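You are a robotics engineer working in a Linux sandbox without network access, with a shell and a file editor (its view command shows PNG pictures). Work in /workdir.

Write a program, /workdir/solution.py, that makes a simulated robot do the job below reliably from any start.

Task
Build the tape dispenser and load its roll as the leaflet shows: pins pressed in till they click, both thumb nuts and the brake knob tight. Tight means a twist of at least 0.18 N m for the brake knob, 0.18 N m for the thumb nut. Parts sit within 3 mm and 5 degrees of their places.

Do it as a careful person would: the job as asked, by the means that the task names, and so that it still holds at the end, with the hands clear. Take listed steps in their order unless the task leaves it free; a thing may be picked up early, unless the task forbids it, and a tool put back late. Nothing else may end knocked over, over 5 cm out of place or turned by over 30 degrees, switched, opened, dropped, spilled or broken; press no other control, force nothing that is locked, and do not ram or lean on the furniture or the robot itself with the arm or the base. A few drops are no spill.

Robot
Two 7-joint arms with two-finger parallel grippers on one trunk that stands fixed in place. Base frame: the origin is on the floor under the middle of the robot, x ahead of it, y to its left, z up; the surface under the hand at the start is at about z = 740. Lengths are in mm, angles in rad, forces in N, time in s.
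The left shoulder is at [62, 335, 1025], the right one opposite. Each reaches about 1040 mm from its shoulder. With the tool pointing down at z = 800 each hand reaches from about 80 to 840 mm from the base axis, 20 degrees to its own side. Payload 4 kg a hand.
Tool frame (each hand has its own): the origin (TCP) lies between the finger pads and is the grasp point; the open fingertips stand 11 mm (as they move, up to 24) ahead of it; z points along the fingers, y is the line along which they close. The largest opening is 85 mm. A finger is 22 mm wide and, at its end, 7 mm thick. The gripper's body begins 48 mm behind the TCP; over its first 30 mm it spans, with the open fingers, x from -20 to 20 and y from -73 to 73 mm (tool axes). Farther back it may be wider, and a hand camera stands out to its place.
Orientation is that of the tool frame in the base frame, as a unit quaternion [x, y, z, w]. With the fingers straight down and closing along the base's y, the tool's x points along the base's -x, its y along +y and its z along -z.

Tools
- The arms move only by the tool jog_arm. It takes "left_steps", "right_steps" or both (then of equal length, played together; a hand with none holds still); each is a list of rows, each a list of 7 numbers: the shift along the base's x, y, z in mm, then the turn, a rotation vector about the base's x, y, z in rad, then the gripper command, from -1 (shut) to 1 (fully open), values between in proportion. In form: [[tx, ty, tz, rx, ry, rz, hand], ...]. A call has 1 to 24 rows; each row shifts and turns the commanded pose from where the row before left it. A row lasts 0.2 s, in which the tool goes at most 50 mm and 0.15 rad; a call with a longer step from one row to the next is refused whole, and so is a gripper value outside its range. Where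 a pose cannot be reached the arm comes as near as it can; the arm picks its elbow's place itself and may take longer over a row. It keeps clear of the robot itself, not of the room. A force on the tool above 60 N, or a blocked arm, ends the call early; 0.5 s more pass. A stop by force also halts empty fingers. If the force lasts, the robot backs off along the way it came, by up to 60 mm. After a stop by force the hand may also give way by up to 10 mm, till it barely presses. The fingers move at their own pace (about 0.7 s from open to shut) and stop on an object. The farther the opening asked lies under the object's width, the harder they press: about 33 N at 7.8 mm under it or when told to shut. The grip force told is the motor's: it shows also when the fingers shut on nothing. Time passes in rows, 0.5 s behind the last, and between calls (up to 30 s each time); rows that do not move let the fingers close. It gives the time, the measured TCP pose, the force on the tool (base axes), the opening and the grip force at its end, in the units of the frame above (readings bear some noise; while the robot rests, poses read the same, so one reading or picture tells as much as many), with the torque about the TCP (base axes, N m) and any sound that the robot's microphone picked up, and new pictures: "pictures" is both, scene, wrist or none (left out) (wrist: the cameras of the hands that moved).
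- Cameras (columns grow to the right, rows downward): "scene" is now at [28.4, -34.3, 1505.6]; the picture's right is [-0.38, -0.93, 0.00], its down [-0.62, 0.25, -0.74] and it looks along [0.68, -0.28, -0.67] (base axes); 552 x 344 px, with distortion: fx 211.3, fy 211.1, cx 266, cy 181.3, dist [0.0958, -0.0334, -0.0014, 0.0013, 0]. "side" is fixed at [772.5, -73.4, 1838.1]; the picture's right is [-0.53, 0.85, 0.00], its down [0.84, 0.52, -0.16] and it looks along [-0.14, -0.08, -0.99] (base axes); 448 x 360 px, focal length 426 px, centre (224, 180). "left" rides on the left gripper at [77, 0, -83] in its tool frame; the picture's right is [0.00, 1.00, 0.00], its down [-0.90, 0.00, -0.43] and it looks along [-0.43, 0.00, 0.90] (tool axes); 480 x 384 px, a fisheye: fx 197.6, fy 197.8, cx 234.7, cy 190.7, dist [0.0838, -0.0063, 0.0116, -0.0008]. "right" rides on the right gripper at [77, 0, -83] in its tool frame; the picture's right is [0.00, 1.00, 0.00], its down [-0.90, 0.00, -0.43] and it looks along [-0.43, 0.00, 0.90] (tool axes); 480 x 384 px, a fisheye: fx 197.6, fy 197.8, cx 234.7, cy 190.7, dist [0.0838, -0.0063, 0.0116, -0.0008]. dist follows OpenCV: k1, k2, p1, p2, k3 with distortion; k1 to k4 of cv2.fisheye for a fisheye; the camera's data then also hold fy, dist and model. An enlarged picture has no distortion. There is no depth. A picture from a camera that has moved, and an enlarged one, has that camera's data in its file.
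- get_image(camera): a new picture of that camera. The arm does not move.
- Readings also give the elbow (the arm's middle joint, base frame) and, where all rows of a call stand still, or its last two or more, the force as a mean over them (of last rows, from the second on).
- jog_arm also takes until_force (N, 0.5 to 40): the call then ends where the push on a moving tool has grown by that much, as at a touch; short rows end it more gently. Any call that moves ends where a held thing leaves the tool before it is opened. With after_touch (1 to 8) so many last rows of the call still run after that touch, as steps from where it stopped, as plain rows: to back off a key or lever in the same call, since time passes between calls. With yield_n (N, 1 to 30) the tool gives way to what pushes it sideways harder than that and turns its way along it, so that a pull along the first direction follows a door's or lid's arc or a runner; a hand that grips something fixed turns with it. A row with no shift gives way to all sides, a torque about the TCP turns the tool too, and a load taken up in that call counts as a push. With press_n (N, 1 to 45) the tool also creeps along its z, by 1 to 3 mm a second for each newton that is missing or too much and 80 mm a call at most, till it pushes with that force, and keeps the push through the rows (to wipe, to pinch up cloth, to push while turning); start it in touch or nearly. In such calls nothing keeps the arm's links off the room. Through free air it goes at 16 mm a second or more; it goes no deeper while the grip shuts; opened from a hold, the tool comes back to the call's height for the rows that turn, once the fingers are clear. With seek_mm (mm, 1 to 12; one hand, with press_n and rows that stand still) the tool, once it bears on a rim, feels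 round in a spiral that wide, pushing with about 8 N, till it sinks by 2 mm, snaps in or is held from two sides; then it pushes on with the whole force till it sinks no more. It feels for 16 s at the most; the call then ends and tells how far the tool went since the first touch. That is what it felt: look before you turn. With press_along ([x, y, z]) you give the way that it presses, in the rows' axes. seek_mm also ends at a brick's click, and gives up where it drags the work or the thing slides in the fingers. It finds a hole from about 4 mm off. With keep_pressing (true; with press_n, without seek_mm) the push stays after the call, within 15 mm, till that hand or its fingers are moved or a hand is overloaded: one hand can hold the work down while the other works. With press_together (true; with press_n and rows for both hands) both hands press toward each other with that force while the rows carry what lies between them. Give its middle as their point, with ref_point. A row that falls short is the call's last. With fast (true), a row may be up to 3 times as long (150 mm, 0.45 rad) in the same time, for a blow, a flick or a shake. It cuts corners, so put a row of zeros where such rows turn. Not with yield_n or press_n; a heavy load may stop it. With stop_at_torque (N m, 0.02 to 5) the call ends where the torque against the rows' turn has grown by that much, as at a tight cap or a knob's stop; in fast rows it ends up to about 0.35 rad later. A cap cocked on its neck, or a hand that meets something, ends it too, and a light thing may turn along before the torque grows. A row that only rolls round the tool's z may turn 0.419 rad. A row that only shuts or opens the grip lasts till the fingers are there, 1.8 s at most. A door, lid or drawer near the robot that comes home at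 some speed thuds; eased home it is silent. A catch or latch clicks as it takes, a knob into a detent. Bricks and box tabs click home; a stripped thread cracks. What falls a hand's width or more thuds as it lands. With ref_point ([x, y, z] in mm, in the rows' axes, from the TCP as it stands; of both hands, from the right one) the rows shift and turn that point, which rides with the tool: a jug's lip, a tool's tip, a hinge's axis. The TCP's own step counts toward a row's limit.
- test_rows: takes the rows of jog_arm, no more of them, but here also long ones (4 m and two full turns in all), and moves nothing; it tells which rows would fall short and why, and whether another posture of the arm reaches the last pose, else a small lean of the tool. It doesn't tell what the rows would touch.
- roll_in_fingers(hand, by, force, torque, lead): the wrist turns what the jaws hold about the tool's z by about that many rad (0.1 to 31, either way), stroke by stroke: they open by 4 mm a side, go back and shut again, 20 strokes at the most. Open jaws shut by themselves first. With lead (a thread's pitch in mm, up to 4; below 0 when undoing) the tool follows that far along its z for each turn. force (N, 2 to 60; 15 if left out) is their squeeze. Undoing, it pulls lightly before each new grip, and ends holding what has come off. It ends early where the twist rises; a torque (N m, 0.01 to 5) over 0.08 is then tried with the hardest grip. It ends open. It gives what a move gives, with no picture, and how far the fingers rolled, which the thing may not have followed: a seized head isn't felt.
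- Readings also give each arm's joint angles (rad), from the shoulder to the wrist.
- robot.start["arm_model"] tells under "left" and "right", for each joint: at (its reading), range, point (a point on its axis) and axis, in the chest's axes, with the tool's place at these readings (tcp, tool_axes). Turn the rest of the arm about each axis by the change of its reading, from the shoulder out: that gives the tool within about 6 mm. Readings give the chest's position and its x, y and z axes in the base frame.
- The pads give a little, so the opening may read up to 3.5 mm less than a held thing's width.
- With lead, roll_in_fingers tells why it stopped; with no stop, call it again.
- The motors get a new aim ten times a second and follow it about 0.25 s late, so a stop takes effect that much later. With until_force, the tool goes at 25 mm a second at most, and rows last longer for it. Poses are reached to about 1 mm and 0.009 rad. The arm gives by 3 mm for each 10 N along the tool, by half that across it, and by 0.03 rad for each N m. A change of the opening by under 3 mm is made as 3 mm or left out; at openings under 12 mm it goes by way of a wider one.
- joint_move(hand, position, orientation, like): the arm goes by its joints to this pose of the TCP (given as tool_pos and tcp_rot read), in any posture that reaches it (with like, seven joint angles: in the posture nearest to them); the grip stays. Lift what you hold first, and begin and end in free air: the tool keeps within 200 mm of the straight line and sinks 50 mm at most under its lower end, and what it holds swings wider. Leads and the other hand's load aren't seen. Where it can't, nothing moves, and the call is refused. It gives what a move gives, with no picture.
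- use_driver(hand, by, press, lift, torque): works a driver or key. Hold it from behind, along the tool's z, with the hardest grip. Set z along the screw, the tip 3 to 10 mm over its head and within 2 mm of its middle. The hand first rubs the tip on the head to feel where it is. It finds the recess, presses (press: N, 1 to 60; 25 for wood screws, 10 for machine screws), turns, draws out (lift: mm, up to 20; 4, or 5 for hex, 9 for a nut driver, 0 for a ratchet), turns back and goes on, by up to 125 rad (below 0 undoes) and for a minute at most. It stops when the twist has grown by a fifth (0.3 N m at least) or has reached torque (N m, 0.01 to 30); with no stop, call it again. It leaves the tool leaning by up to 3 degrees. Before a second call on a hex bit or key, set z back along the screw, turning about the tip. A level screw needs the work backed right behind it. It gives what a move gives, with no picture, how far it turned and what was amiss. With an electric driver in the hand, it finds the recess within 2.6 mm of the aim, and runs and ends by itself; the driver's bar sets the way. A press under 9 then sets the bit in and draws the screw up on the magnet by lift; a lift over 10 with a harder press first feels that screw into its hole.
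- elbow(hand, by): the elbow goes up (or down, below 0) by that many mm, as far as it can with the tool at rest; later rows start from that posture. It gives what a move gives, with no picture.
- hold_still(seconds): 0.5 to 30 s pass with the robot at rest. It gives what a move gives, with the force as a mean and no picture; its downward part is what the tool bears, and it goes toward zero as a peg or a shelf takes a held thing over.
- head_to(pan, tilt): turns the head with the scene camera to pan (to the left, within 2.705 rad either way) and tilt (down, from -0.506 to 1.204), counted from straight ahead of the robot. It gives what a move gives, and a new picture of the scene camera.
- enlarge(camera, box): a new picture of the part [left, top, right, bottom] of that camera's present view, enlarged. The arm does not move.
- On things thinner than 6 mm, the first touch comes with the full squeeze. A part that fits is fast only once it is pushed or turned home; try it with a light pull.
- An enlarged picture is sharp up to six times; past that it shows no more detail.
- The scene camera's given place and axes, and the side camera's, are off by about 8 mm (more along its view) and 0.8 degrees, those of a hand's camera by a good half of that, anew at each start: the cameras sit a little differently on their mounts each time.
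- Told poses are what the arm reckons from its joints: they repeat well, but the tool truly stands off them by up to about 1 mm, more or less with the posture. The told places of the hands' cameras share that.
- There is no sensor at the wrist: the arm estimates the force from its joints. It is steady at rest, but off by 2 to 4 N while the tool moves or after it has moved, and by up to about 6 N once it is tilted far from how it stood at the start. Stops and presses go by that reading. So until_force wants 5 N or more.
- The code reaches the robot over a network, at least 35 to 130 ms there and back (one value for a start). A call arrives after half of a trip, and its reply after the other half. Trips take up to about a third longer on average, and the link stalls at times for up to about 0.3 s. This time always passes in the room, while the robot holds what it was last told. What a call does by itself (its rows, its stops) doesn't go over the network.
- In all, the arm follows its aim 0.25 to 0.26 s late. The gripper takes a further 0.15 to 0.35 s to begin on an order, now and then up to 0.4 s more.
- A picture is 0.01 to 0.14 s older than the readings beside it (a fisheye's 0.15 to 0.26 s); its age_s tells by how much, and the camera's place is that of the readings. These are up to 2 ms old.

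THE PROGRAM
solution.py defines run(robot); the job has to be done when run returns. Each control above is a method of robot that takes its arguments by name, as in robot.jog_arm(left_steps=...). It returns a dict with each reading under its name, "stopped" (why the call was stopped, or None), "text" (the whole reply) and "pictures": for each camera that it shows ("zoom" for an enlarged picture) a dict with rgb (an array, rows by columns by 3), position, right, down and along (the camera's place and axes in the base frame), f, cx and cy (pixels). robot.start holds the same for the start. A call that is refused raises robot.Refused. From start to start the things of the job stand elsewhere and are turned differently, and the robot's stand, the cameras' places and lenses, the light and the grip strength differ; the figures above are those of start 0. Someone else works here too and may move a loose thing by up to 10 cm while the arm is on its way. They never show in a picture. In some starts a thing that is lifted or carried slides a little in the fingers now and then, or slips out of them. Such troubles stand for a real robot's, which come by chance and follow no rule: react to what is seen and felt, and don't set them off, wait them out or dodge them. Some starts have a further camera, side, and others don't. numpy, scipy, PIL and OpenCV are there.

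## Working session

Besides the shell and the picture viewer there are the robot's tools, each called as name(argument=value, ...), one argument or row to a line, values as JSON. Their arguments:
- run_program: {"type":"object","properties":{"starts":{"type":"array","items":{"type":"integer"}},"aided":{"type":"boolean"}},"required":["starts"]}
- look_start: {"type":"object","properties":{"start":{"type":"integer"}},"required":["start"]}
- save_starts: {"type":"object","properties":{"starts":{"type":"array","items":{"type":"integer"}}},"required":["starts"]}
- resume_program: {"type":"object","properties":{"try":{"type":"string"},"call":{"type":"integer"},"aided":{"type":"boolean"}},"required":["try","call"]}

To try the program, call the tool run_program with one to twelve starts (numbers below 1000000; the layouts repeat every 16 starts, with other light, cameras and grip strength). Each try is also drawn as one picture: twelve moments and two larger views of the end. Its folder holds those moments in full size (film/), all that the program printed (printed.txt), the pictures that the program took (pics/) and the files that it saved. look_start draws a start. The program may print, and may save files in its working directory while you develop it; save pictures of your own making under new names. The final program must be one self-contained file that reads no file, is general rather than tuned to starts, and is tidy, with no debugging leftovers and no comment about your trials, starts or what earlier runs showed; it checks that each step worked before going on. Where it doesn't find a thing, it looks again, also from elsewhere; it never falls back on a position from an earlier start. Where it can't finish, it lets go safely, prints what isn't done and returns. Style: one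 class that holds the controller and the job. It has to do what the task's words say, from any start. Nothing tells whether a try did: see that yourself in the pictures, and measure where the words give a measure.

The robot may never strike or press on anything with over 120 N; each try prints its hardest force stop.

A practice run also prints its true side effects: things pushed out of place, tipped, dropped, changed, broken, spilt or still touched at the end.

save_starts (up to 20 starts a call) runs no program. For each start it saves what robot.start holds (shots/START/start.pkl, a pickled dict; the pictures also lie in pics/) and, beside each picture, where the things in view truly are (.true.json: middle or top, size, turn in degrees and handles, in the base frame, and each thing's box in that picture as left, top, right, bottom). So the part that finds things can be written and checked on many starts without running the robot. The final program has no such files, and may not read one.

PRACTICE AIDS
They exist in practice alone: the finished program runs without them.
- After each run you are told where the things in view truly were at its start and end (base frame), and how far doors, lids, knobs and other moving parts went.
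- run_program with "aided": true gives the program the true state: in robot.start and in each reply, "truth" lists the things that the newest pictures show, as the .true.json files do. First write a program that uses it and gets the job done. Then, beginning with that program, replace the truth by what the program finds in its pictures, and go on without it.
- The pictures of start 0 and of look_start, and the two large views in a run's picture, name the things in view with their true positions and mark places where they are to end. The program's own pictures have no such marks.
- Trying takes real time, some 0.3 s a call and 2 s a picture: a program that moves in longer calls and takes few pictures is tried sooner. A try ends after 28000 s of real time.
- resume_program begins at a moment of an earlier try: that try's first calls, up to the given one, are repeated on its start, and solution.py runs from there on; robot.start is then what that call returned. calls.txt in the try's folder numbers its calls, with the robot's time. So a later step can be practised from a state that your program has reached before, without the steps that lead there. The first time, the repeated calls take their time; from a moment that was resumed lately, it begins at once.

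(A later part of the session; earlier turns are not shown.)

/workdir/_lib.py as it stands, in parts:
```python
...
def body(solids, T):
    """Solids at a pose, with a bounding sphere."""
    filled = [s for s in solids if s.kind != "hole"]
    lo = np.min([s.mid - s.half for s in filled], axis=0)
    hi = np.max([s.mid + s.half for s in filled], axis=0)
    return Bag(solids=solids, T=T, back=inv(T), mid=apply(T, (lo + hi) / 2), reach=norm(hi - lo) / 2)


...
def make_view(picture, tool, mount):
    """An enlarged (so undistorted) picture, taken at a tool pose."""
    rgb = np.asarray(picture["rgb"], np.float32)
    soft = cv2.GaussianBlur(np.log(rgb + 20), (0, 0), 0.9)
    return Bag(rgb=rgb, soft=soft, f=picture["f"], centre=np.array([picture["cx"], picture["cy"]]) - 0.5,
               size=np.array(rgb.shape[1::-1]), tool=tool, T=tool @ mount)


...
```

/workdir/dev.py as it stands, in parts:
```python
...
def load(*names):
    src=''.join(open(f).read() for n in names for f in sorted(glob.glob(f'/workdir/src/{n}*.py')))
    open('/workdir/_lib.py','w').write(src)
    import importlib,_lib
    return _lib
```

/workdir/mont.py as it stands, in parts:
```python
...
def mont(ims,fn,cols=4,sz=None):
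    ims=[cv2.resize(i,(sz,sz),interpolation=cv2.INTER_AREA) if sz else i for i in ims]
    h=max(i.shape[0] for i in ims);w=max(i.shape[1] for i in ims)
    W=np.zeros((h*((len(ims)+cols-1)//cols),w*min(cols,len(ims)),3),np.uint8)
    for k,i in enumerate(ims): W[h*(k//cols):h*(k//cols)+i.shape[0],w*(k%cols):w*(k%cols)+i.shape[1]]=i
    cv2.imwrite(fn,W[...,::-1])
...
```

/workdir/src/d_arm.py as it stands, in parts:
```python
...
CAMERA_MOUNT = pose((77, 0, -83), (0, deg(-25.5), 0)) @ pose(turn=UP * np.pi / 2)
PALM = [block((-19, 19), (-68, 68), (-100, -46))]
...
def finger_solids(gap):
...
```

```bash
cd /workdir && cat src/c_kit.py src/d_arm.py
```

```text
# ----------------------------------------------------------------------------
# The kit. Its frame lies under the middle of the side plate, on the board:
# x toward the leaflet, y toward the wiper's slot. A part's frame is at its foot.
# ----------------------------------------------------------------------------

TABLE_Z = 740.0
BOARD_THICKNESS = 12.0
BOARD_X, BOARD_Y = (-145, 185), (-430, 430)
STUDS = ((36, 80), (36, 26))
BOSSES = ((-38, 78), (-38, 30))
SPINDLE = (0, -52)
SLOT = (0, 99)
PIN_HOLDERS = ((-90, 200), (-90, 260))
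WIPER_HOLDER = (-90, 330)
WASHER_STAND = (130, -200)


def slot_walls(at, low, high):
    x, y = at
    return [wall for s in (-1, 1) for wall in (
        block((x - 15.6, x + 15.6), (y + 2.6 * s, y + 5.6 * s), (low, high)),
        block((x + 12.6 * s, x + 15.6 * s), (y - 2.6, y + 2.6), (low, high)))]


def knurled(radius, neck, height):
    rib = radius + 0.4
    return turned([(4.3, 0), (neck - 0.6, 0), (neck, 0.6), (neck, 3.4), (radius, 3.4), (rib, 4.4),
                   (rib, height - 1), (radius, height), (4.3, height)])


SIDE_PLATE = [
    block((-58, 58), (-110, 110), (0, 6)),
    *(turned([(0, 6), (4, 6), (4, 74), (3, 76), (0, 76)], at) for at in (*STUDS, SPINDLE)),
    *(turned([(4.2, 6), (8, 6), (8, 11.2), (7.2, 12), (4.2, 12)], at) for at in BOSSES),
    *slot_walls(SLOT, 6, 18)]
NEST = [
    *(block((59 * s, 67 * s), y, (0, 8)) for s in (-1, 1) for y in ((-111, -81), (-18, 18), (81, 111))),
    *(block(x, (111 * s, 119 * s), (0, 8)) for s in (-1, 1) for x in ((-67, -29), (-18, 18), (29, 67)))]
HOLDERS = [
    *([tube(4.4, 11, 0, 20, at=at)] for at in PIN_HOLDERS),
    slot_walls(WIPER_HOLDER, 0, 14),
    [block((WASHER_STAND[0] - 30, WASHER_STAND[0] + 30), (WASHER_STAND[1] - 6, WASHER_STAND[1] + 6), (0, 8))]]
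BOARD = [block(BOARD_X, BOARD_Y, (-BOARD_THICKNESS, 0))]
TABLE = [block((-450, 450), (-800, 800), (-80, -BOARD_THICKNESS))]
LEAFLET = [block((0, 100), (-700, 700), (0, 300))]
LEAFLET_POSE = pose((232, 0, -BOARD_THICKNESS), (0, 0.25, 0))


def kind(name, colour, solids, holds, entry, spins=24, flips=False, stands=True, screws=False):
    """holds: (turn about z, offset along the closing line, width, lowest z, highest z,
    half length) of each place that the jaws can take; entry: the height over the board
    at which the part meets what it goes onto; spins, flips: its symmetry."""
    shape = body(solids, np.eye(4))
    height = 2 * shape.mid[2]
    twins = [pose(turn=UP * 2 * np.pi * i / spins) for i in range(spins)]
    if flips:
        twins += [t @ pose(UP * height, (np.pi, 0, 0)) for t in twins]
    return Bag(name=name, colour=colour, solids=solids, holds=holds, entry=entry, height=height,
               mid=shape.mid, reach=shape.reach, round=spins > 2, flips=flips, stands=stands,
               screws=screws, twins=np.array(twins),
               skin=np.vstack([c[0] for s in solids if s.kind != "hole" for c in creases(s, 6)]))


PIN = kind("axle pin", "steel",
           [turned([(0, 0), (2.5, 0), (4, 2.5), (4, 63.5), (2.5, 66), (0, 66)])],
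           [(0, 0, 8, 36, 63, 0)], 12, flips=True, stands=False)
PRESSURE_ROLLER = kind("pressure roller", "black", [tube(4.5, 14, 0, 44)],
                       [(0, 0, 28, 16, 43, 0)], 72, flips=True)
GUIDE_ROLLER = kind("guide roller", "white", [tube(4.5, 10, 0, 44)],
                    [(0, 0, 20, 16, 43, 0)], 72, flips=True)
HAND_GRIP = kind("hand grip", "black",
                 [block((-12, 12), (-40, 40), (0, 52)), hole(4.7, 0, 52, (0, 27)), hole(4.7, 0, 52, (0, -27))],
                 [(np.pi / 2, 0, 24, 22, 52, 8), (0, 0, 80, 16, 44, 8)], 76, spins=2, flips=True)
WIPER = kind("tape wiper", "blue", [block((-12, 12), (-2, 2), (0, 50))],
             [(0, 0, 4, 26, 50, 4), (np.pi / 2, 0, 24, 26, 50, 2)], 18, spins=2, flips=True, stands=False)
CHEEK = kind("cheek plate", "orange",
             [block((-52, 52), (-50, 50), (0, 5)), block((-6, 6), (-20, 20), (5, 21)),
              *(hole(4.85, 0, 5, (x + 2, y - 58)) for x, y in (*STUDS, *BOSSES))],
             [(np.pi / 2, 0, 12, 7, 21, 6)], 76, spins=1)
NUT = kind("thumb nut", "black", [knurled(12, 8.6, 15)], [(0, 0, 24.5, 3.4, 15, 0)], 76, screws=True)
WASHER = kind("brake washer", "white", [tube(4.6, 17, 0, 4, 0.6)], [(0, 0, 34, 0, 4, 0)], 76, flips=True)
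HUB = kind("roll hub", "orange",
           [turned([(4.5, 0), (44, 0), (44, 3), (37.6, 3), (37.6, 23.6), (34, 29), (13.5, 29),
                    (13.5, 43.2), (12.7, 44), (4.5, 44)])],
           [(0, 0, 27, 31, 44, 0)], 76)
ROLL = kind("tape roll", "green", [tube(38.1, 50, 0, 48), hole(41.1, 0, 48, (0, 0))],
            [(0, 44, 12, 29, 48, 0), (0, -44, 12, 29, 48, 0)], 39, flips=True)
COLLAR = kind("brake collar", "brass", [tube(4.6, 11, 0, 12)], [(0, 0, 22, 1, 11.5, 0)], 76, flips=True)
KNOB = kind("brake knob", "red", [knurled(16, 11, 18)], [(0, 0, 32.5, 3.4, 18, 0)], 76, screws=True)

# The leaflet's steps in order: what goes where, and where the kit holds it, if anywhere.
STEPS = (
    (PIN, (*BOSSES[1], 6), (*PIN_HOLDERS[0], 0)),
    (PIN, (*BOSSES[0], 6), (*PIN_HOLDERS[1], 0)),
    (GUIDE_ROLLER, (*BOSSES[1], 12), None),
    (PRESSURE_ROLLER, (*BOSSES[0], 12), None),
    (HAND_GRIP, (36, 53, 6), None),
    (WIPER, (*SLOT, 6), (*WIPER_HOLDER, 0)),
    (CHEEK, (-2, 58, 58), None),
    (NUT, (*STUDS[0], 63), None),
    (NUT, (*STUDS[1], 63), None),
    (WASHER, (*SPINDLE, 6), (*WASHER_STAND, 8)),
    (HUB, (*SPINDLE, 10), None),
    (ROLL, (*SPINDLE, 13), None),
    (COLLAR, (*SPINDLE, 54), None),
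    (KNOB, (*SPINDLE, 66), None))


# ----------------------------------------------------------------------------
# The arm and its hand
# ----------------------------------------------------------------------------

HANDS = ("right", "left")
OPEN = 85.0
CAMERA_MOUNT = pose((77, 0, -83), (0, deg(-25.5), 0)) @ pose(turn=UP * np.pi / 2)
PALM = [block((-19, 19), (-68, 68), (-100, -46))]


def fingertip(gap):
    """How far the fingertips stand ahead of the TCP at an opening."""
    return np.sqrt(57.5 ** 2 - (gap / 2 - 5.7) ** 2) - 33


def finger_solids(gap):
    tip, g = fingertip(gap), gap / 2
    return [solid for s in (-1, 1) for solid in (
        block((-11, 11), (s * g, s * (g + 6.5)), (tip - 37.5, tip)),
        block((-9, 9), (s * (g + 6.5), s * (g + 13.5)), (tip - 37.5, tip - 6)),
        block((-19, 19), (s * (g + 1), s * (g + 15)), (tip - 52, tip - 37.5)),
        block((-14, 14), (s * (g + 15), s * (g + 32)), (tip - 58, tip - 39)))]


def lattice(x, y, z, step):
    axes = [np.linspace(a, b, int(np.ceil(abs(b - a) / step)) + 1) for a, b in (x, y, z)]
    return np.stack(np.meshgrid(*axes), axis=-1).reshape(-1, 3)


def pad_points(gap):
    """Points on the ends of the fingers, whose corners are rounded."""
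    tip, g = fingertip(gap), gap / 2
    return np.vstack([points for s in (-1, 1) for points in (
        lattice((-8.5, 8.5), (s * g, s * (g + 6.5)), (tip, tip), 8.5),
        lattice((-11, 11), (s * g, s * (g + 6.5)), (tip - 2.5, tip - 18), 22),
        lattice((-9, 9), (s * (g + 13.5),) * 2, (tip - 6, tip - 6), 9))])


def hull_points(gap):
    """Points on the rest of the hand: linkage, palm, cameras and wrist."""
    tip, g = fingertip(gap), gap / 2
    wrist = [circle(r, z, (0, 0), 25)[0] for r, z in ((38, -102), (38, -135), (40, -170), (42, -215), (48, -270),
                                                      (52, -310))]
    sides = [points for s in (-1, 1) for points in (
        lattice((-11, 11), (s * g, s * (g + 13.5)), (tip - 27, tip - 27), 11),
        lattice((-19, 19), (s * (g + 1), s * (g + 15)), (tip - 38, tip - 38), 14),
        lattice((-14, 14), (s * (g + 31),) * 2, (tip - 40, tip - 55), 15),
        lattice((-14, 14), (s * 68,) * 2, (-65, -90), 28))]
    return np.vstack([*wrist, *sides, lattice((-16, 16), (-30, 30), (-48, -48), 10),
                      lattice((-20, 20), (-42, 42), (-75, -75), 28),
                      lattice((58, 98), (-18, 18), (-80, -118), 20),
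                      lattice((78, 78), (-46, 46), (-140, -170), 31)])


def arm_lengths(model, chest):
    points = np.array(model["point"], float)
    side = -np.sign(model["axis"][0][2])
    return Bag(shoulder=np.array([*points[0, :2], points[1, 2]]) + chest, side=side,
               upper=norm(points[3] - points[1]), fore=norm(points[5] - points[3]),
               tool=norm(np.array(model["tcp"]) - points[5]), limits=np.array(model["range"])[:, 1])


def posture(arm, T):
    """Joint angles, elbow up, for tool poses, and the room that is left to the
    nearest limit (rad; below 0 where a pose is out of reach)."""
    wrist = T[..., :3, 3] - arm.tool * T[..., :3, 2] - arm.shoulder
    span, flat = norm(wrist), norm(wrist[..., :2])
    bearing = np.arctan2(wrist[..., 1], wrist[..., 0])
    bend = np.arccos(np.clip((span ** 2 - arm.upper ** 2 - arm.fore ** 2) / (2 * arm.upper * arm.fore), -1, 1))
    lift = np.arctan2(flat, wrist[..., 2]) - np.arctan2(arm.fore * np.sin(bend), arm.upper + arm.fore * np.cos(bend))
    cb, sb, cf, sf = np.cos(bearing), np.sin(bearing), np.cos(lift + bend), np.sin(lift + bend)
    forearm = np.stack([np.stack(row, axis=-1) for row in (
        (cb * cf, sb * cf, -sf), (-sb, cb, 0 * cb), (cb * sf, sb * sf, cf))], axis=-2)
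    M = forearm @ T[..., :3, :3] * (-1, -1, 1)
    sign = np.where(M[..., 0, 2] >= 0, 1, -1)
    swing = np.arctan2(sign * M[..., 1, 2], sign * M[..., 0, 2])
    pitch = sign * np.arccos(np.clip(M[..., 2, 2], -1, 1))
    roll = np.arctan2(sign * M[..., 2, 1], -sign * M[..., 2, 0])
    joints = np.stack([-arm.side * bearing, lift, 0 * lift, bend,
                       arm.side * swing, pitch, arm.side * roll], axis=-1)
    room = (arm.limits - np.abs(joints) - (0.3, 0.1, 0, 0.08, 0, 0.08, 0.4)).min(axis=-1)
    room = np.minimum(room, arm.limits[6] - 0.4 - np.abs(wrap(swing + roll)))
    return joints, np.minimum(room, (arm.upper + arm.fore - 9 - span) / 60)


def swing_and_heading(arm, T):
    """A tool's turn as a lean from straight down and a heading; the heading is
    unwrapped round the way that the arm points, as the wrist has to turn."""
    z = T[:3, 2]
    swing = unit(np.cross(-UP, z)) * angle(-UP, z)
    x = Rotation.from_rotvec(-swing).apply(T[:3, 0])
    wrist = T[:3, 3] - arm.tool * z - arm.shoulder
    bearing = np.arctan2(wrist[1], wrist[0])
    return np.array([*swing, bearing + wrap(np.arctan2(x[1], x[0]) - bearing)])


def between(arm, A, B, shift, turn):
    """Poses after A up to B, in steps no longer than `shift` and `turn`."""
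    a, b = (np.concatenate([T[:3, 3], swing_and_heading(arm, T)]) for T in (A, B))
    if norm(offset(A, B)[3:]) < 0.2:
        b[6] = a[6] + wrap(b[6] - a[6])
    count = int(max(norm(b[:3] - a[:3]) / shift, (norm(b[3:6] - a[3:6]) + abs(b[6] - a[6])) / turn)) + 1
    return [pose(v[:3], v[3:6]) @ pointing_down(v[6]) for v in np.linspace(a, b, count + 1)[1:]]


def pulled_in(arm, T):
    """T, brought nearer to the shoulder if it lies beyond the arm's stretch."""
    wrist = T[:3, 3] - arm.tool * T[:3, 2] - arm.shoulder
    most = np.sqrt(max((arm.upper + arm.fore - 14) ** 2 - wrist[2] ** 2, 0))
    excess = max(norm(wrist[:2]) - most, 0)
    return shifted(T, np.append(-excess * unit(wrist[:2]), 0))
```

```bash
cd /workdir && cat src/f_ctl.py devtail.py collect_tail.py dev.py mont.py tt.py m3.py
```

```text
class DispenserBuilder:
    """Builds the tape dispenser with two arms and their hand cameras."""

    def __init__(self, robot):
        self.robot = robot
        self.state = dict(robot.start)
        chest = np.array(robot.start["chest position"])
        self.arm = {h: arm_lengths(robot.start["arm_model"][h], chest) for h in HANDS}
        self.lens = {h: robot.start["pictures"][h] for h in HANDS}
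        self.mount = {h: CAMERA_MOUNT for h in HANDS}
        self.opening = {h: OPEN for h in HANDS}
        self.active = None
        self.kit = pose((600, 0, TABLE_Z + BOARD_THICKNESS))
        self.plate = None
        self.parts = [Bag(kind=k, goal=pose(goal), store=store, T=None, done=False) for k, goal, store in STEPS]
        self.held = None

    # ---- moving ------------------------------------------------------------

    def call(self, control, **arguments):
        reply = getattr(self.robot, control)(**arguments)
        self.state.update(reply)
        return reply

    def tool(self, hand):
        turn = Rotation.from_quat(self.state[f"{hand}_tcp_rot"]).as_rotvec()
        return pose(self.state[f"{hand}_tool_pos"], turn)

    def gap(self, hand):
        return self.state[f"{hand}_finger_gap"]

    def jog(self, hand, steps, **options):
        """Plays steps (shift and turn) with the present grip; returns the last reply."""
        grip = float(np.clip(2 * self.opening[hand] / OPEN - 1, -1, 1))
        rows = [[*map(float, step), grip] for step in steps]
        for first in range(0, len(rows), 24):
            reply = self.call("jog_arm", pictures="none", **{f"{hand}_steps": rows[first:first + 24]}, **options)
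            if reply["stopped"] or "out of reach" in reply["text"]:
                break
        return reply

    def set_opening(self, hand, opening):
        self.opening[hand] = opening
        self.jog(hand, [np.zeros(6)])

    def follow(self, hand, corners, shift=45.0, turn=0.14, **options):
        """Goes in straight lines through poses, and rests briefly at each."""
        last, steps = self.tool(hand), []
        for corner in corners:
            for T in between(self.arm[hand], last, corner, shift, turn):
                steps.append(offset(last, T))
                last = T
            steps.append(np.zeros(6))
        return self.jog(hand, steps, **options)

    def is_at(self, hand, T, tolerance=4.0):
        miss = offset(self.tool(hand), T)
        return norm(miss[:3]) < tolerance and norm(miss[3:]) < 0.04

    def swing_to(self, hand, T):
        """Goes by the joints, into the elbow-up posture."""
        self.call("joint_move", hand=hand, position=T[:3, 3].tolist(),
                  orientation=Rotation.from_matrix(T[:3, :3]).as_quat().tolist(),
                  like=posture(self.arm[hand], T)[0].tolist())

    def rest_pose(self, hand):
        side = self.arm[hand].side
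        return pose((380, 470 * side, TABLE_Z + 290)) @ pointing_down(0.4 * side)

    def use(self, hand):
        """Only one arm is over the table at a time."""
        other = self.active
        if other not in (None, hand):
            self.travel(other, self.rest_pose(other))
        self.active = hand

    def world(self, without=None):
        """What the hand has to keep off, and what may hide a part."""
        fixed = [body(s, self.kit) for s in (TABLE, BOARD, NEST, *HOLDERS)]
        fixed.append(body(LEAFLET, self.kit @ LEAFLET_POSE))
        if self.plate is not None and without is not SIDE_PLATE:
            fixed.append(body(SIDE_PLATE, self.plate))
        held = self.held.part if self.held else None
        return fixed + [body(p.kind.solids, p.T) for p in self.parts
                        if p.T is not None and p is not without and p is not held]

    def room(self, hand, poses, world):
        """The least distance of the hand, and what it holds, from the world at each pose."""
        points = [pad_points(self.gap(hand)), hull_points(self.gap(hand))]
        if self.held and hand == self.held.hand:
            points.append(apply(self.held.T, self.held.part.kind.skin))
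        return clearance(world, spread(np.array(poses), np.vstack(points))).min(axis=1)

    def route(self, hand, goal):
        """The lowest way to a pose that keeps clear of everything."""
        arm, start, world = self.arm[hand], self.tool(hand), self.world()
        needed = min(20.0, self.room(hand, [start, goal], world).min() - 1.5)
        for level in (None, 110, 140, 170, 200, 240):
            corners = [goal]
            if level:
                corners = [pulled_in(arm, shifted(T, UP * max(self.kit[2, 3] + level - T[2, 3], 0)))
                           for T in (start, goal)] + corners
            legs = [between(arm, a, b, 10, 0.1) for a, b in zip([start] + corners, corners)]
            crossing = 20.0 if level else needed
            if all(self.room(hand, leg, world).min() >= (crossing if i == 1 else needed)
                   for i, leg in enumerate(legs)):
                break
        return [b for a, b in zip([start] + corners, corners) if norm(offset(a, b)) > 0.02] or [goal]

    def travel(self, hand, goal):
        """Goes to a pose in free air. If the joints run out on the way, the arm
        changes its posture high over the table and comes down from there."""
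        pace = dict(shift=30.0, turn=0.12) if self.held else {}
        for attempt in range(3):
            self.follow(hand, self.route(hand, goal), **pace)
            self.check_hold()
            if self.is_at(hand, goal):
                return
            if attempt or "out of reach" in self.state["text"]:
                high = [pulled_in(self.arm[hand], shifted(T, UP * max(self.kit[2, 3] + 230 - T[2, 3], 0)))
                        for T in (self.tool(hand), goal)]
                self.follow(hand, high[:1], **pace)
                try:
                    self.swing_to(hand, high[1])
                except self.robot.Refused:
                    self.swing_to(hand, self.rest_pose(hand))
        raise Setback("the arm did not get to a pose")

    # ---- looking -----------------------------------------------------------

    def picture(self, hand, points):
        """An enlarged picture that takes in the given points."""
        lens, tool = self.lens[hand], self.tool(hand)
        p = apply(inv(tool @ self.mount[hand]), points)
        flat = np.clip(p[:, :2] / np.maximum(p[:, 2:], 1), -1.6, 1.6)
        mid, half = (flat.max(axis=0) + flat.min(axis=0)) / 2, max(np.ptp(flat, axis=0).max() / 2, 0.19)
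        corners = mid + half * np.array([[-1, -1], [1, -1], [-1, 1], [1, 1]])
        K = np.array([[lens["f"], 0, lens["cx"]], [0, lens["fy"], lens["cy"]], [0, 0, 1]])
        u, v = cv2.fisheye.distortPoints(corners[None], K, np.array(lens["dist"], float))[0].T
        height, width = lens["rgb"].shape[:2]
        left, top = np.clip([max(u[0], u[2]), max(v[0], v[1])], 0, (width - 40, height - 40))
        right, bottom = np.clip([min(u[1], u[3]), min(v[2], v[3])], (left + 40, top + 40), (width, height))
        reply = self.robot.enlarge(camera=hand, box=[int(round(b)) for b in (left, top, right, bottom)])
        view = make_view(reply["pictures"]["zoom"], tool, self.mount[hand])
        view.hand, view.fingers = hand, body(finger_solids(self.gap(hand)) + PALM, tool)
        return view

    def camera_pose(self, target, heading, lean, aside, distance):
        """The tool pose that sees a target from a distance, `aside` rad off the
        tool's z toward the fingers."""
        T = pointing_down(heading, lean)
        ray = T[:3, :3] @ (-np.sin(aside), 0, np.cos(aside))
        return shifted(T, target - distance * ray - T[:3, :3] @ CAMERA_MOUNT[:3, 3])

    def look_from(self, hand, T):
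        self.use(hand)
        self.travel(hand, pulled_in(self.arm[hand], T))
        self.jog(hand, [np.zeros(6)])

    def tile_views(self, hand, tiles=(100, 380)):
        """Wide pictures of this hand's half of the board, each from two places."""
        side, views = self.arm[hand].side, {y: [] for y in tiles}
        stations = [self.kit @ pose((-90, side * y, 300)) @ pointing_down(0, 0.12) for y in (120, 380)]
        for station in sorted(stations, key=lambda T: norm(T[:3, 3] - self.tool(hand)[:3, 3])):
            self.look_from(hand, station)
            for y in tiles:
                area = lattice((-230, 220), (side * y - 170, side * y + 170), (0, 0), 450)
                views[y].append(self.picture(hand, apply(self.kit, area)))
        return list(views.values())

    def plate_views(self, hand):
        """The side plate from several heights and sides."""
        target, arm = apply(self.plate, (0, 0, 20)), self.arm[hand]
        bearing = np.arctan2(*(target - arm.shoulder)[1::-1])
        views = []
        for heading, lean, aside, far in ((-1.5, 0, 0.3, 250), (-1.0, 0.45, 0, 270), (0, 0.1, 0.1, 360),
                                          (0, 0.55, -0.05, 280), (1.5, 0, 0.3, 250)):
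            self.look_from(hand, self.camera_pose(target, bearing + heading, lean, aside, far))
            views.append(self.picture(hand, apply(self.plate, lattice((-70, 70), (-122, 122), (0, 0), 300))))
        return views


# ---- dev ----
import pickle, time as _time
class Recorder:
    def __init__(s,robot):
        s._r=robot; s.start=robot.start; s.Refused=robot.Refused; s.n=0; s.f=open('log.pkl','wb'); s._dump('start',{},robot.start)
    def _dump(s,name,k,r):
        r=dict(r)
        if 'pictures' in r: r['pictures']={c:{**p,'rgb':cv2.imencode('.png',np.asarray(p['rgb'],np.uint8))[1]} for c,p in r['pictures'].items()}
        pickle.dump((name,k,r),s.f); s.f.flush()
    def __getattr__(s,name):
        def f(**k):
            s.n+=1
            try: r=getattr(s._r,name)(**k)
            except s.Refused as e:
                print('  ! refused',name,e); s._dump(name,k,{'refused':str(e)}); raise
            s._dump(name,k,r)
            ex=[l for l in r['text'].split('\n') if not l.startswith(('left_','right_','chest','head pan','time:')) and 'joints allow' not in l and 'of its own' not in l]
            if ex: print(f'  [{s.n}] {name} t={r.get("time")}',' | '.join(ex)[:330])
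            return r
        return f
class Setback(Exception): pass
def run(robot):
    b=DispenserBuilder(Recorder(robot)); b.check_hold=lambda:None
    c=[t for t in robot.start['truth'] if t['name']=='side plate'][0]['centre']
    for h in HANDS: b.swing_to(h,b.rest_pose(h))
    out={}
    b.look_from('right',pose((500,-60,TABLE_Z+310))@pointing_down(0,.12))
    out['first']=b.picture('right',lattice((380,820),(-330,330),(758,758),700))
    b.kit=b.plate=pose((c[0],c[1],752))
    for h in HANDS:
        out['cal',h]=b.plate_views(h); out['tiles',h]=b.tile_views(h)
    def strip(v):
        if isinstance(v,list): return [strip(x) for x in v]
        return dict(rgb=cv2.imencode('.png',v.rgb.astype(np.uint8))[1],f=v.f,cx=v.centre[0]+.5,cy=v.centre[1]+.5,tool=v.tool,hand=v.hand)
    pickle.dump({k:strip(v) for k,v in out.items()},open('views.pkl','wb'))
import pickle,sys,glob,json
sys.path.insert(0,'/workdir')
from mont import mont
def load(*names):
    src=''.join(open(f).read() for n in names for f in sorted(glob.glob(f'/workdir/src/{n}*.py')))
    open('/workdir/_lib.py','w').write(src)
    import importlib,_lib
    return _lib
import pickle,sys,numpy as np,cv2
def mont(ims,fn,cols=4,sz=None):
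    ims=[cv2.resize(i,(sz,sz),interpolation=cv2.INTER_AREA) if sz else i for i in ims]
    h=max(i.shape[0] for i in ims);w=max(i.shape[1] for i in ims)
    W=np.zeros((h*((len(ims)+cols-1)//cols),w*min(cols,len(ims)),3),np.uint8)
    for k,i in enumerate(ims): W[h*(k//cols):h*(k//cols)+i.shape[0],w*(k%cols):w*(k%cols)+i.shape[1]]=i
    cv2.imwrite(fn,W[...,::-1])
def zooms(run):
    return [r for n,k,r in pickle.load(open(f'runs/{run}/log.pkl','rb')) if n=='enlarge']
import json,glob,pickle
def truth(s):
    d={}
    for f in sorted(glob.glob(f'shots/{s}/pics/*.true.json')):
        for t in json.load(open(f))['things']:
            d[(t['name'],tuple(t['centre']))]=t
    return [d[k] for k in sorted(d)]
if __name__=='__main__':
  for s in range(16):
    T=truth(s)
    b=[t for t in T if t['name']=='side plate'][0]['centre']
    o=f'{s} {b[:2]} '
    for t in T:
        n=t['name']
        if n in('side plate',) or 'board' in n: continue
        c=t['centre']
        if n in ('axle pin','tape wiper','brake washer'):
            k=(c[0]-b[0],c[1]-b[1])
            if k in((-90,200),(-90,260),(-90,330),(130,-200)): continue
        o+=f"{n.split()[-1] if n!='guide roller' and n!='pressure roller' else n[0]+'rol'}({c[0]-b[0]:.0f},{c[1]-b[1]:.0f}"
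        if n in('hand grip','cheek plate'): o+=f",{t['yaw']:.0f}d"
        if t['tilt'] or t['foot_top_z'][0]!=752: o+=f" TILT{t['tilt']} {t['foot_top_z']}"
        o+=') '
    print(o,len(T))
from m1 import *
from scipy.optimize import least_squares
a=np.radians(25.5)
NOM=np.eye(4); NOM[:3,:3]=np.array([[0,1,0],[-np.cos(a),0,-np.sin(a)],[-np.sin(a),0,np.cos(a)]]).T; NOM[:3,3]=(77,0,-83)
def overlay(v,items,s=1,step=2):
    im=cv2.resize(v.rgb.astype(np.uint8),None,fx=s,fy=s,interpolation=cv2.INTER_CUBIC)
    for sol,T,*oth in items:
        e=seen_edges(v,sol,T,oth[0] if oth else [],step)
        for p,rim in zip(e.pixels,e.rim):
            cv2.circle(im,tuple(np.round(((p+.5)*s-.5)*16).astype(int)),10,(0,255,0) if rim else (0,160,255),-1,cv2.LINE_AA,4)
    return im
def rawpts(solids,eye,step=2.):
    out=[]
    for s in solids:
        for c in creases(s,step): out.append(c[0])
        if s.kind=='turned':
            for c in flanks(s,eye,step): out.append(c[0])
    return np.vstack(out)
def measure(build,dims,free,views,T,spans,calib=False,corr=np.zeros(6),Tprior=(5,5,5,1e-4,1e-4,.05),vp=(.3,.001),usecam=True,others=(),rimonly=False):
    """joint fit of dims, pose, mount correction, per-station offsets"""
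    import _lib
    keys=list(free); st=[]
    for v in views:
        if not hasattr(v,'C0'): v.C0=v.T.copy()
        k=[i for i,p in enumerate(st) if norm(p-v.tool[:3,3])<.5]
        if not k: st.append(v.tool[:3,3]); k=[len(st)-1]
        v.k=k[0]
    x=np.r_[[dims[k] for k in keys],np.zeros(6),corr,np.zeros(6*len(st))]; n=len(keys); x0=x.copy()
    sig=np.r_[[3]*n,Tprior,([5]*3+[.01]*3 if calib else [1e-4]*3+[1e-6]*3),np.tile([vp[0]]*3+[vp[1]]*3,len(st))]
    def unpack(x):
        for v in views:
            base=v.C0@inv(NOM) if usecam else v.tool
            v.T=nudged(base,x[n+12+6*v.k:n+18+6*v.k])@nudged(NOM,x[n+6:n+12])
        return {**dims,**dict(zip(keys,x[:n]))},nudged(T,x[n:n+6])
    for span in spans:
        d,Tc=unpack(x); sol=build(**d); E=[]
        sols=[build(**{**d,k:d[k]+1e-4}) for k in keys]
        for v in views:
            e=seen_edges(v,sol,Tc,list(others),2.)
            if len(e.own)==0: continue
            e=match_edges(e,max(span*np.median(e.scale),1.5))
            if rimonly: e.strength*=e.rim
            eye=apply(inv(Tc),v.T[:3,3]); P0=rawpts(sol,eye)
            idx=np.argmin(((e.own[:,None]-P0[None])**2).sum(-1),1)
            D=[]
            for s2 in sols:
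                P1=rawpts(s2,eye); D.append((P1[idx]-P0[idx])/1e-4 if len(P1)==len(P0) else 0*e.own)
            e.D=np.array(D).reshape(n,len(idx),3); e.own0=e.own.copy(); E.append(e)
        xb=x[:n].copy()
        def res(x):
            _,Tc=unpack(x); o=[]
            for e in E:
                e.own=e.own0+np.tensordot(x[:n]-xb,e.D,1); o.append(misses(e,Tc))
            return np.concatenate(o)
        w=np.concatenate([e.strength for e in E])*.3
        x=robust_solve(res,w,lambda x:(x-x0)/sig,x,max(.5,span*1.0))
    r=res(x); d,Tc=unpack(x)
    print('rms',np.sqrt(np.sum(w*np.minimum(r*r,2.25))/w.sum()).round(2),'pose',offset(np.eye(4),Tc)*[1,1,1,57.3,57.3,57.3],{k:round(float(d[k]),2) for k in keys})
    if calib: print('corr',x[n+6:n+12]*[1,1,1,1e3,1e3,1e3]); print(x[n+12:].reshape(-1,6)*[1,1,1,1e3,1e3,1e3])
    return d,Tc,x[n+6:n+12]
def plate(t,sx,sy1,sy2,bx,by1,by2,bh,br,bhole,spx,spy,sr,st,sc,wx,wy,wl,ww,wh,il,iw,top,top2,bb):
    stud=lambda at,top: turned([(0,t),(sr,t),(sr,top-sc),(st,top),(0,top)],at)
    return [block((-58,58),(-110,110),(0,t)),stud((sx,sy1),top),stud((sx,sy2),top),stud((spx,spy),top2),
      turned([(bhole,t),(br,t),(br,bh-bb),(br-bb,bh),(bhole,bh)],(bx,by1)),turned([(bhole,t),(br,t),(br,bh-bb),(br-bb,bh),(bhole,bh)],(bx,by2)),
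      block((wx-wl,wx+wl),(wy+iw,wy+ww),(t,wh)),block((wx-wl,wx+wl),(wy-ww,wy-iw),(t,wh)),block((wx+il,wx+wl),(wy-iw,wy+iw),(t,wh)),block((wx-wl,wx-il),(wy-iw,wy+iw),(t,wh))]
if __name__=='__main__':
    Z=zooms('005_start0'); V=[tv(r) for r in Z[:18]]
    d=dict(t=8,sx=36,sy1=80,sy2=26,bx=-38,by1=77,by2=28,bh=13,br=7.5,bhole=4.1,spx=0,spy=-52,sr=4,st=2.8,sc=2,wx=0,wy=98,wl=15.5,ww=5.5,wh=20,il=12.5,iw=2.5,top=76,top2=76,bb=.8)
    T=pose((650,-145,752))
    d,T1,c=measure(plate,d,[],V[::6],T,[8,5,3,2],True,Tprior=(5,5,.01,1e-4,1e-4,.05))
    d,T1,c=measure(plate,d,['t','sx','sy1','sy2','bx','by1','by2','spy','wy','wh','bh'],V,T1,[3,2,1.5,1],True,c,Tprior=(5,5,.01,1e-4,1e-4,.05))
    for uc in (False,True):
        d2,T2,c2=measure(plate,d,list(d),V,T1,[1,.6,.4],True,c,Tprior=(5,5,.01,1e-4,1e-4,.05),usecam=uc)
    mont([overlay(V[k],[(plate(**d2),T2)]) for k in (0,1,3,8,15,17)],'pics/a.png',3)
    pickle.dump((d2,T2,c2),open('cal_r.pkl','wb'))
```

run_program(
  starts=[0,6],
  aided=true,
)

```text
start 0: the program ran to its end; ended at 74 s after 52 calls; force stops 0; side effects: none; picture: runs/007_start0/film.png
truly, at the start (base frame, mm): brake washer middle [780.0, -345.0, 762.0], turned -90.0 degrees; roll hub middle [522.0, -160.0, 774.0], turned 92.0 degrees; new tape roll middle [604.0, -517.0, 776.0], turned 60.0 degrees; brake collar middle [809.0, -449.0, 758.0], turned -43.0 degrees; pressure roller middle [747.0, -216.0, 774.0], turned -94.0 degrees; guide roller middle [618.0, -10.0, 774.0], turned -161.0 degrees; tape wiper middle [560.0, 185.0, 777.0], turned -90.0 degrees; hand grip middle [640.0, 221.0, 778.0], turned -113.0 degrees; cheek plate middle [770.0, 239.0, 762.0], turned 174.0 degrees; brake knob middle [688.0,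 -329.0, 761.0], turned -105.0 degrees; axle pin middle [560.0, 55.0, 785.0], turned -90.0 degrees; thumb nut middle [730.0, -480.0, 759.0], turned -165.0 degrees; axle pin middle [560.0, 115.0, 785.0], turned -90.0 degrees; thumb nut middle [750.0, -420.0, 759.0], turned -112.0 degrees; side plate middle [650.0, -145.0, 790.0], turned -90.0 degrees; tape dispenser kit board middle [670.0, -145.0, 756.0], turned -90.0 degrees
truly, at the end (base frame, mm): brake washer middle [780.0, -345.0, 762.0], turned -90.0 degrees; roll hub middle [522.0, -160.0, 774.0], turned 92.0 degrees; new tape roll middle [604.0, -517.0, 776.0], turned 60.0 degrees; brake collar middle [809.0, -449.0, 758.0], turned -43.0 degrees; pressure roller middle [747.0, -216.0, 774.0], turned -94.0 degrees; guide roller middle [618.0, -10.0, 774.0], turned -161.0 degrees; tape wiper middle [560.0, 185.0, 777.0], turned -90.0 degrees; hand grip middle [640.0, 221.0, 778.0], turned -113.0 degrees; cheek plate middle [770.0, 239.0, 762.0], turned 174.0 degrees; brake knob middle [688.0, -329.0, 761.0], turned -105.0 degrees; axle pin middle [560.0, 55.0, 785.0], turned -90.0 degrees; thumb nut middle [730.0, -480.0, 759.0], turned -165.0 degrees; axle pin middle [560.0, 115.0, 785.0], turned -90.0 degrees; thumb nut middle [750.0, -420.0, 759.0], turned -112.0 degrees

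start 6: the program ran to its end; ended at 74 s after 52 calls; force stops 0; side effects: none; picture: runs/007_start6/film.png
truly, at the start (base frame, mm): brake washer middle [730.0, -145.0, 762.0], turned -90.0 degrees; roll hub middle [444.0, -58.0, 772.0], turned -153.0 degrees; new tape roll middle [653.0, -383.0, 775.0], turned -85.0 degrees; brake collar middle [725.0, -232.0, 758.0], turned 77.0 degrees; pressure roller middle [667.0, 221.0, 774.0], turned 149.0 degrees; guide roller middle [432.0, 444.0, 750.0], turned 93.0 degrees; tape wiper middle [510.0, 385.0, 777.0], turned -90.0 degrees; hand grip middle [439.0, 155.0, 775.0], turned -35.0 degrees; cheek plate middle [606.0, 426.0, 762.0], turned 66.0 degrees; brake knob middle [731.0, -51.0, 761.0], turned 134.0 degrees; axle pin middle [510.0, 255.0, 785.0], turned -90.0 degrees; thumb nut middle [556.0, -368.0, 759.0], turned -120.0 degrees; axle pin middle [510.0, 315.0, 785.0], turned -90.0 degrees; thumb nut middle [550.0, -300.0, 759.0], turned 98.0 degrees; side plate middle [600.0, 55.0, 790.0], turned -90.0 degrees; tape dispenser kit board middle [620.0, 55.0, 756.0], turned -90.0 degrees
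truly, at the end (base frame, mm): brake washer middle [730.0, -145.0, 762.0], turned -90.0 degrees; roll hub middle [444.0, -58.0, 772.0], turned -153.0 degrees; new tape roll middle [653.0, -383.0, 775.0], turned -85.0 degrees; brake collar middle [725.0, -232.0, 758.0], turned 77.0 degrees; pressure roller middle [667.0, 221.0, 774.0], turned 149.0 degrees; guide roller middle [432.0, 444.0, 750.0], turned 93.0 degrees; tape wiper middle [510.0, 385.0, 777.0], turned -90.0 degrees; hand grip middle [439.0, 155.0, 775.0], turned -35.0 degrees; cheek plate middle [606.0, 426.0, 762.0], turned 66.0 degrees; brake knob middle [731.0, -51.0, 761.0], turned 134.0 degrees; axle pin middle [510.0, 255.0, 785.0], turned -90.0 degrees; thumb nut middle [556.0, -368.0, 759.0], turned -120.0 degrees; axle pin middle [510.0, 315.0, 785.0], turned -90.0 degrees; thumb nut middle [550.0, -300.0, 759.0], turned 98.0 degrees
```

```bash
cd /workdir && cat runs/007_start0/printed.txt | head -20; cat > vw.py <<'E'
from dev import *
L=load('a','b','c','d')
from _lib import *
def getviews(s):
    f=sorted(glob.glob(f'runs/*_start{s}/views.pkl'))[-1]
    def mk(v):
        if isinstance(v,list): return [mk(x) for x in v]
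        w=make_view({**v,'rgb':cv2.imdecode(v['rgb'],1)},v['tool'],CAMERA_MOUNT); w.hand=v['hand']; w.fingers=body(finger_solids(85)+PALM,v['tool']); return w
    return {k:mk(v) for k,v in pickle.load(open(f,'rb')).items()}
if __name__=='__main__':
    V=getviews(int(sys.argv[1]))
    ims=[V['first']]+V['cal','right']+[v for t in V['tiles','right'] for v in t]+V['cal','left']+[v for t in V['tiles','left'] for v in t]
    print([round(v.f) for v in ims])
    mont([v.rgb.astype(np.uint8) for v in ims],'pics/a.png',5,380)
E
rm -f pics/a.png; python vw.py 6
```

```text
[159, 451, 451, 612, 454, 440, 351, 350, 349, 349, 444, 493, 611, 453, 439, 348, 347, 347, 349]
```

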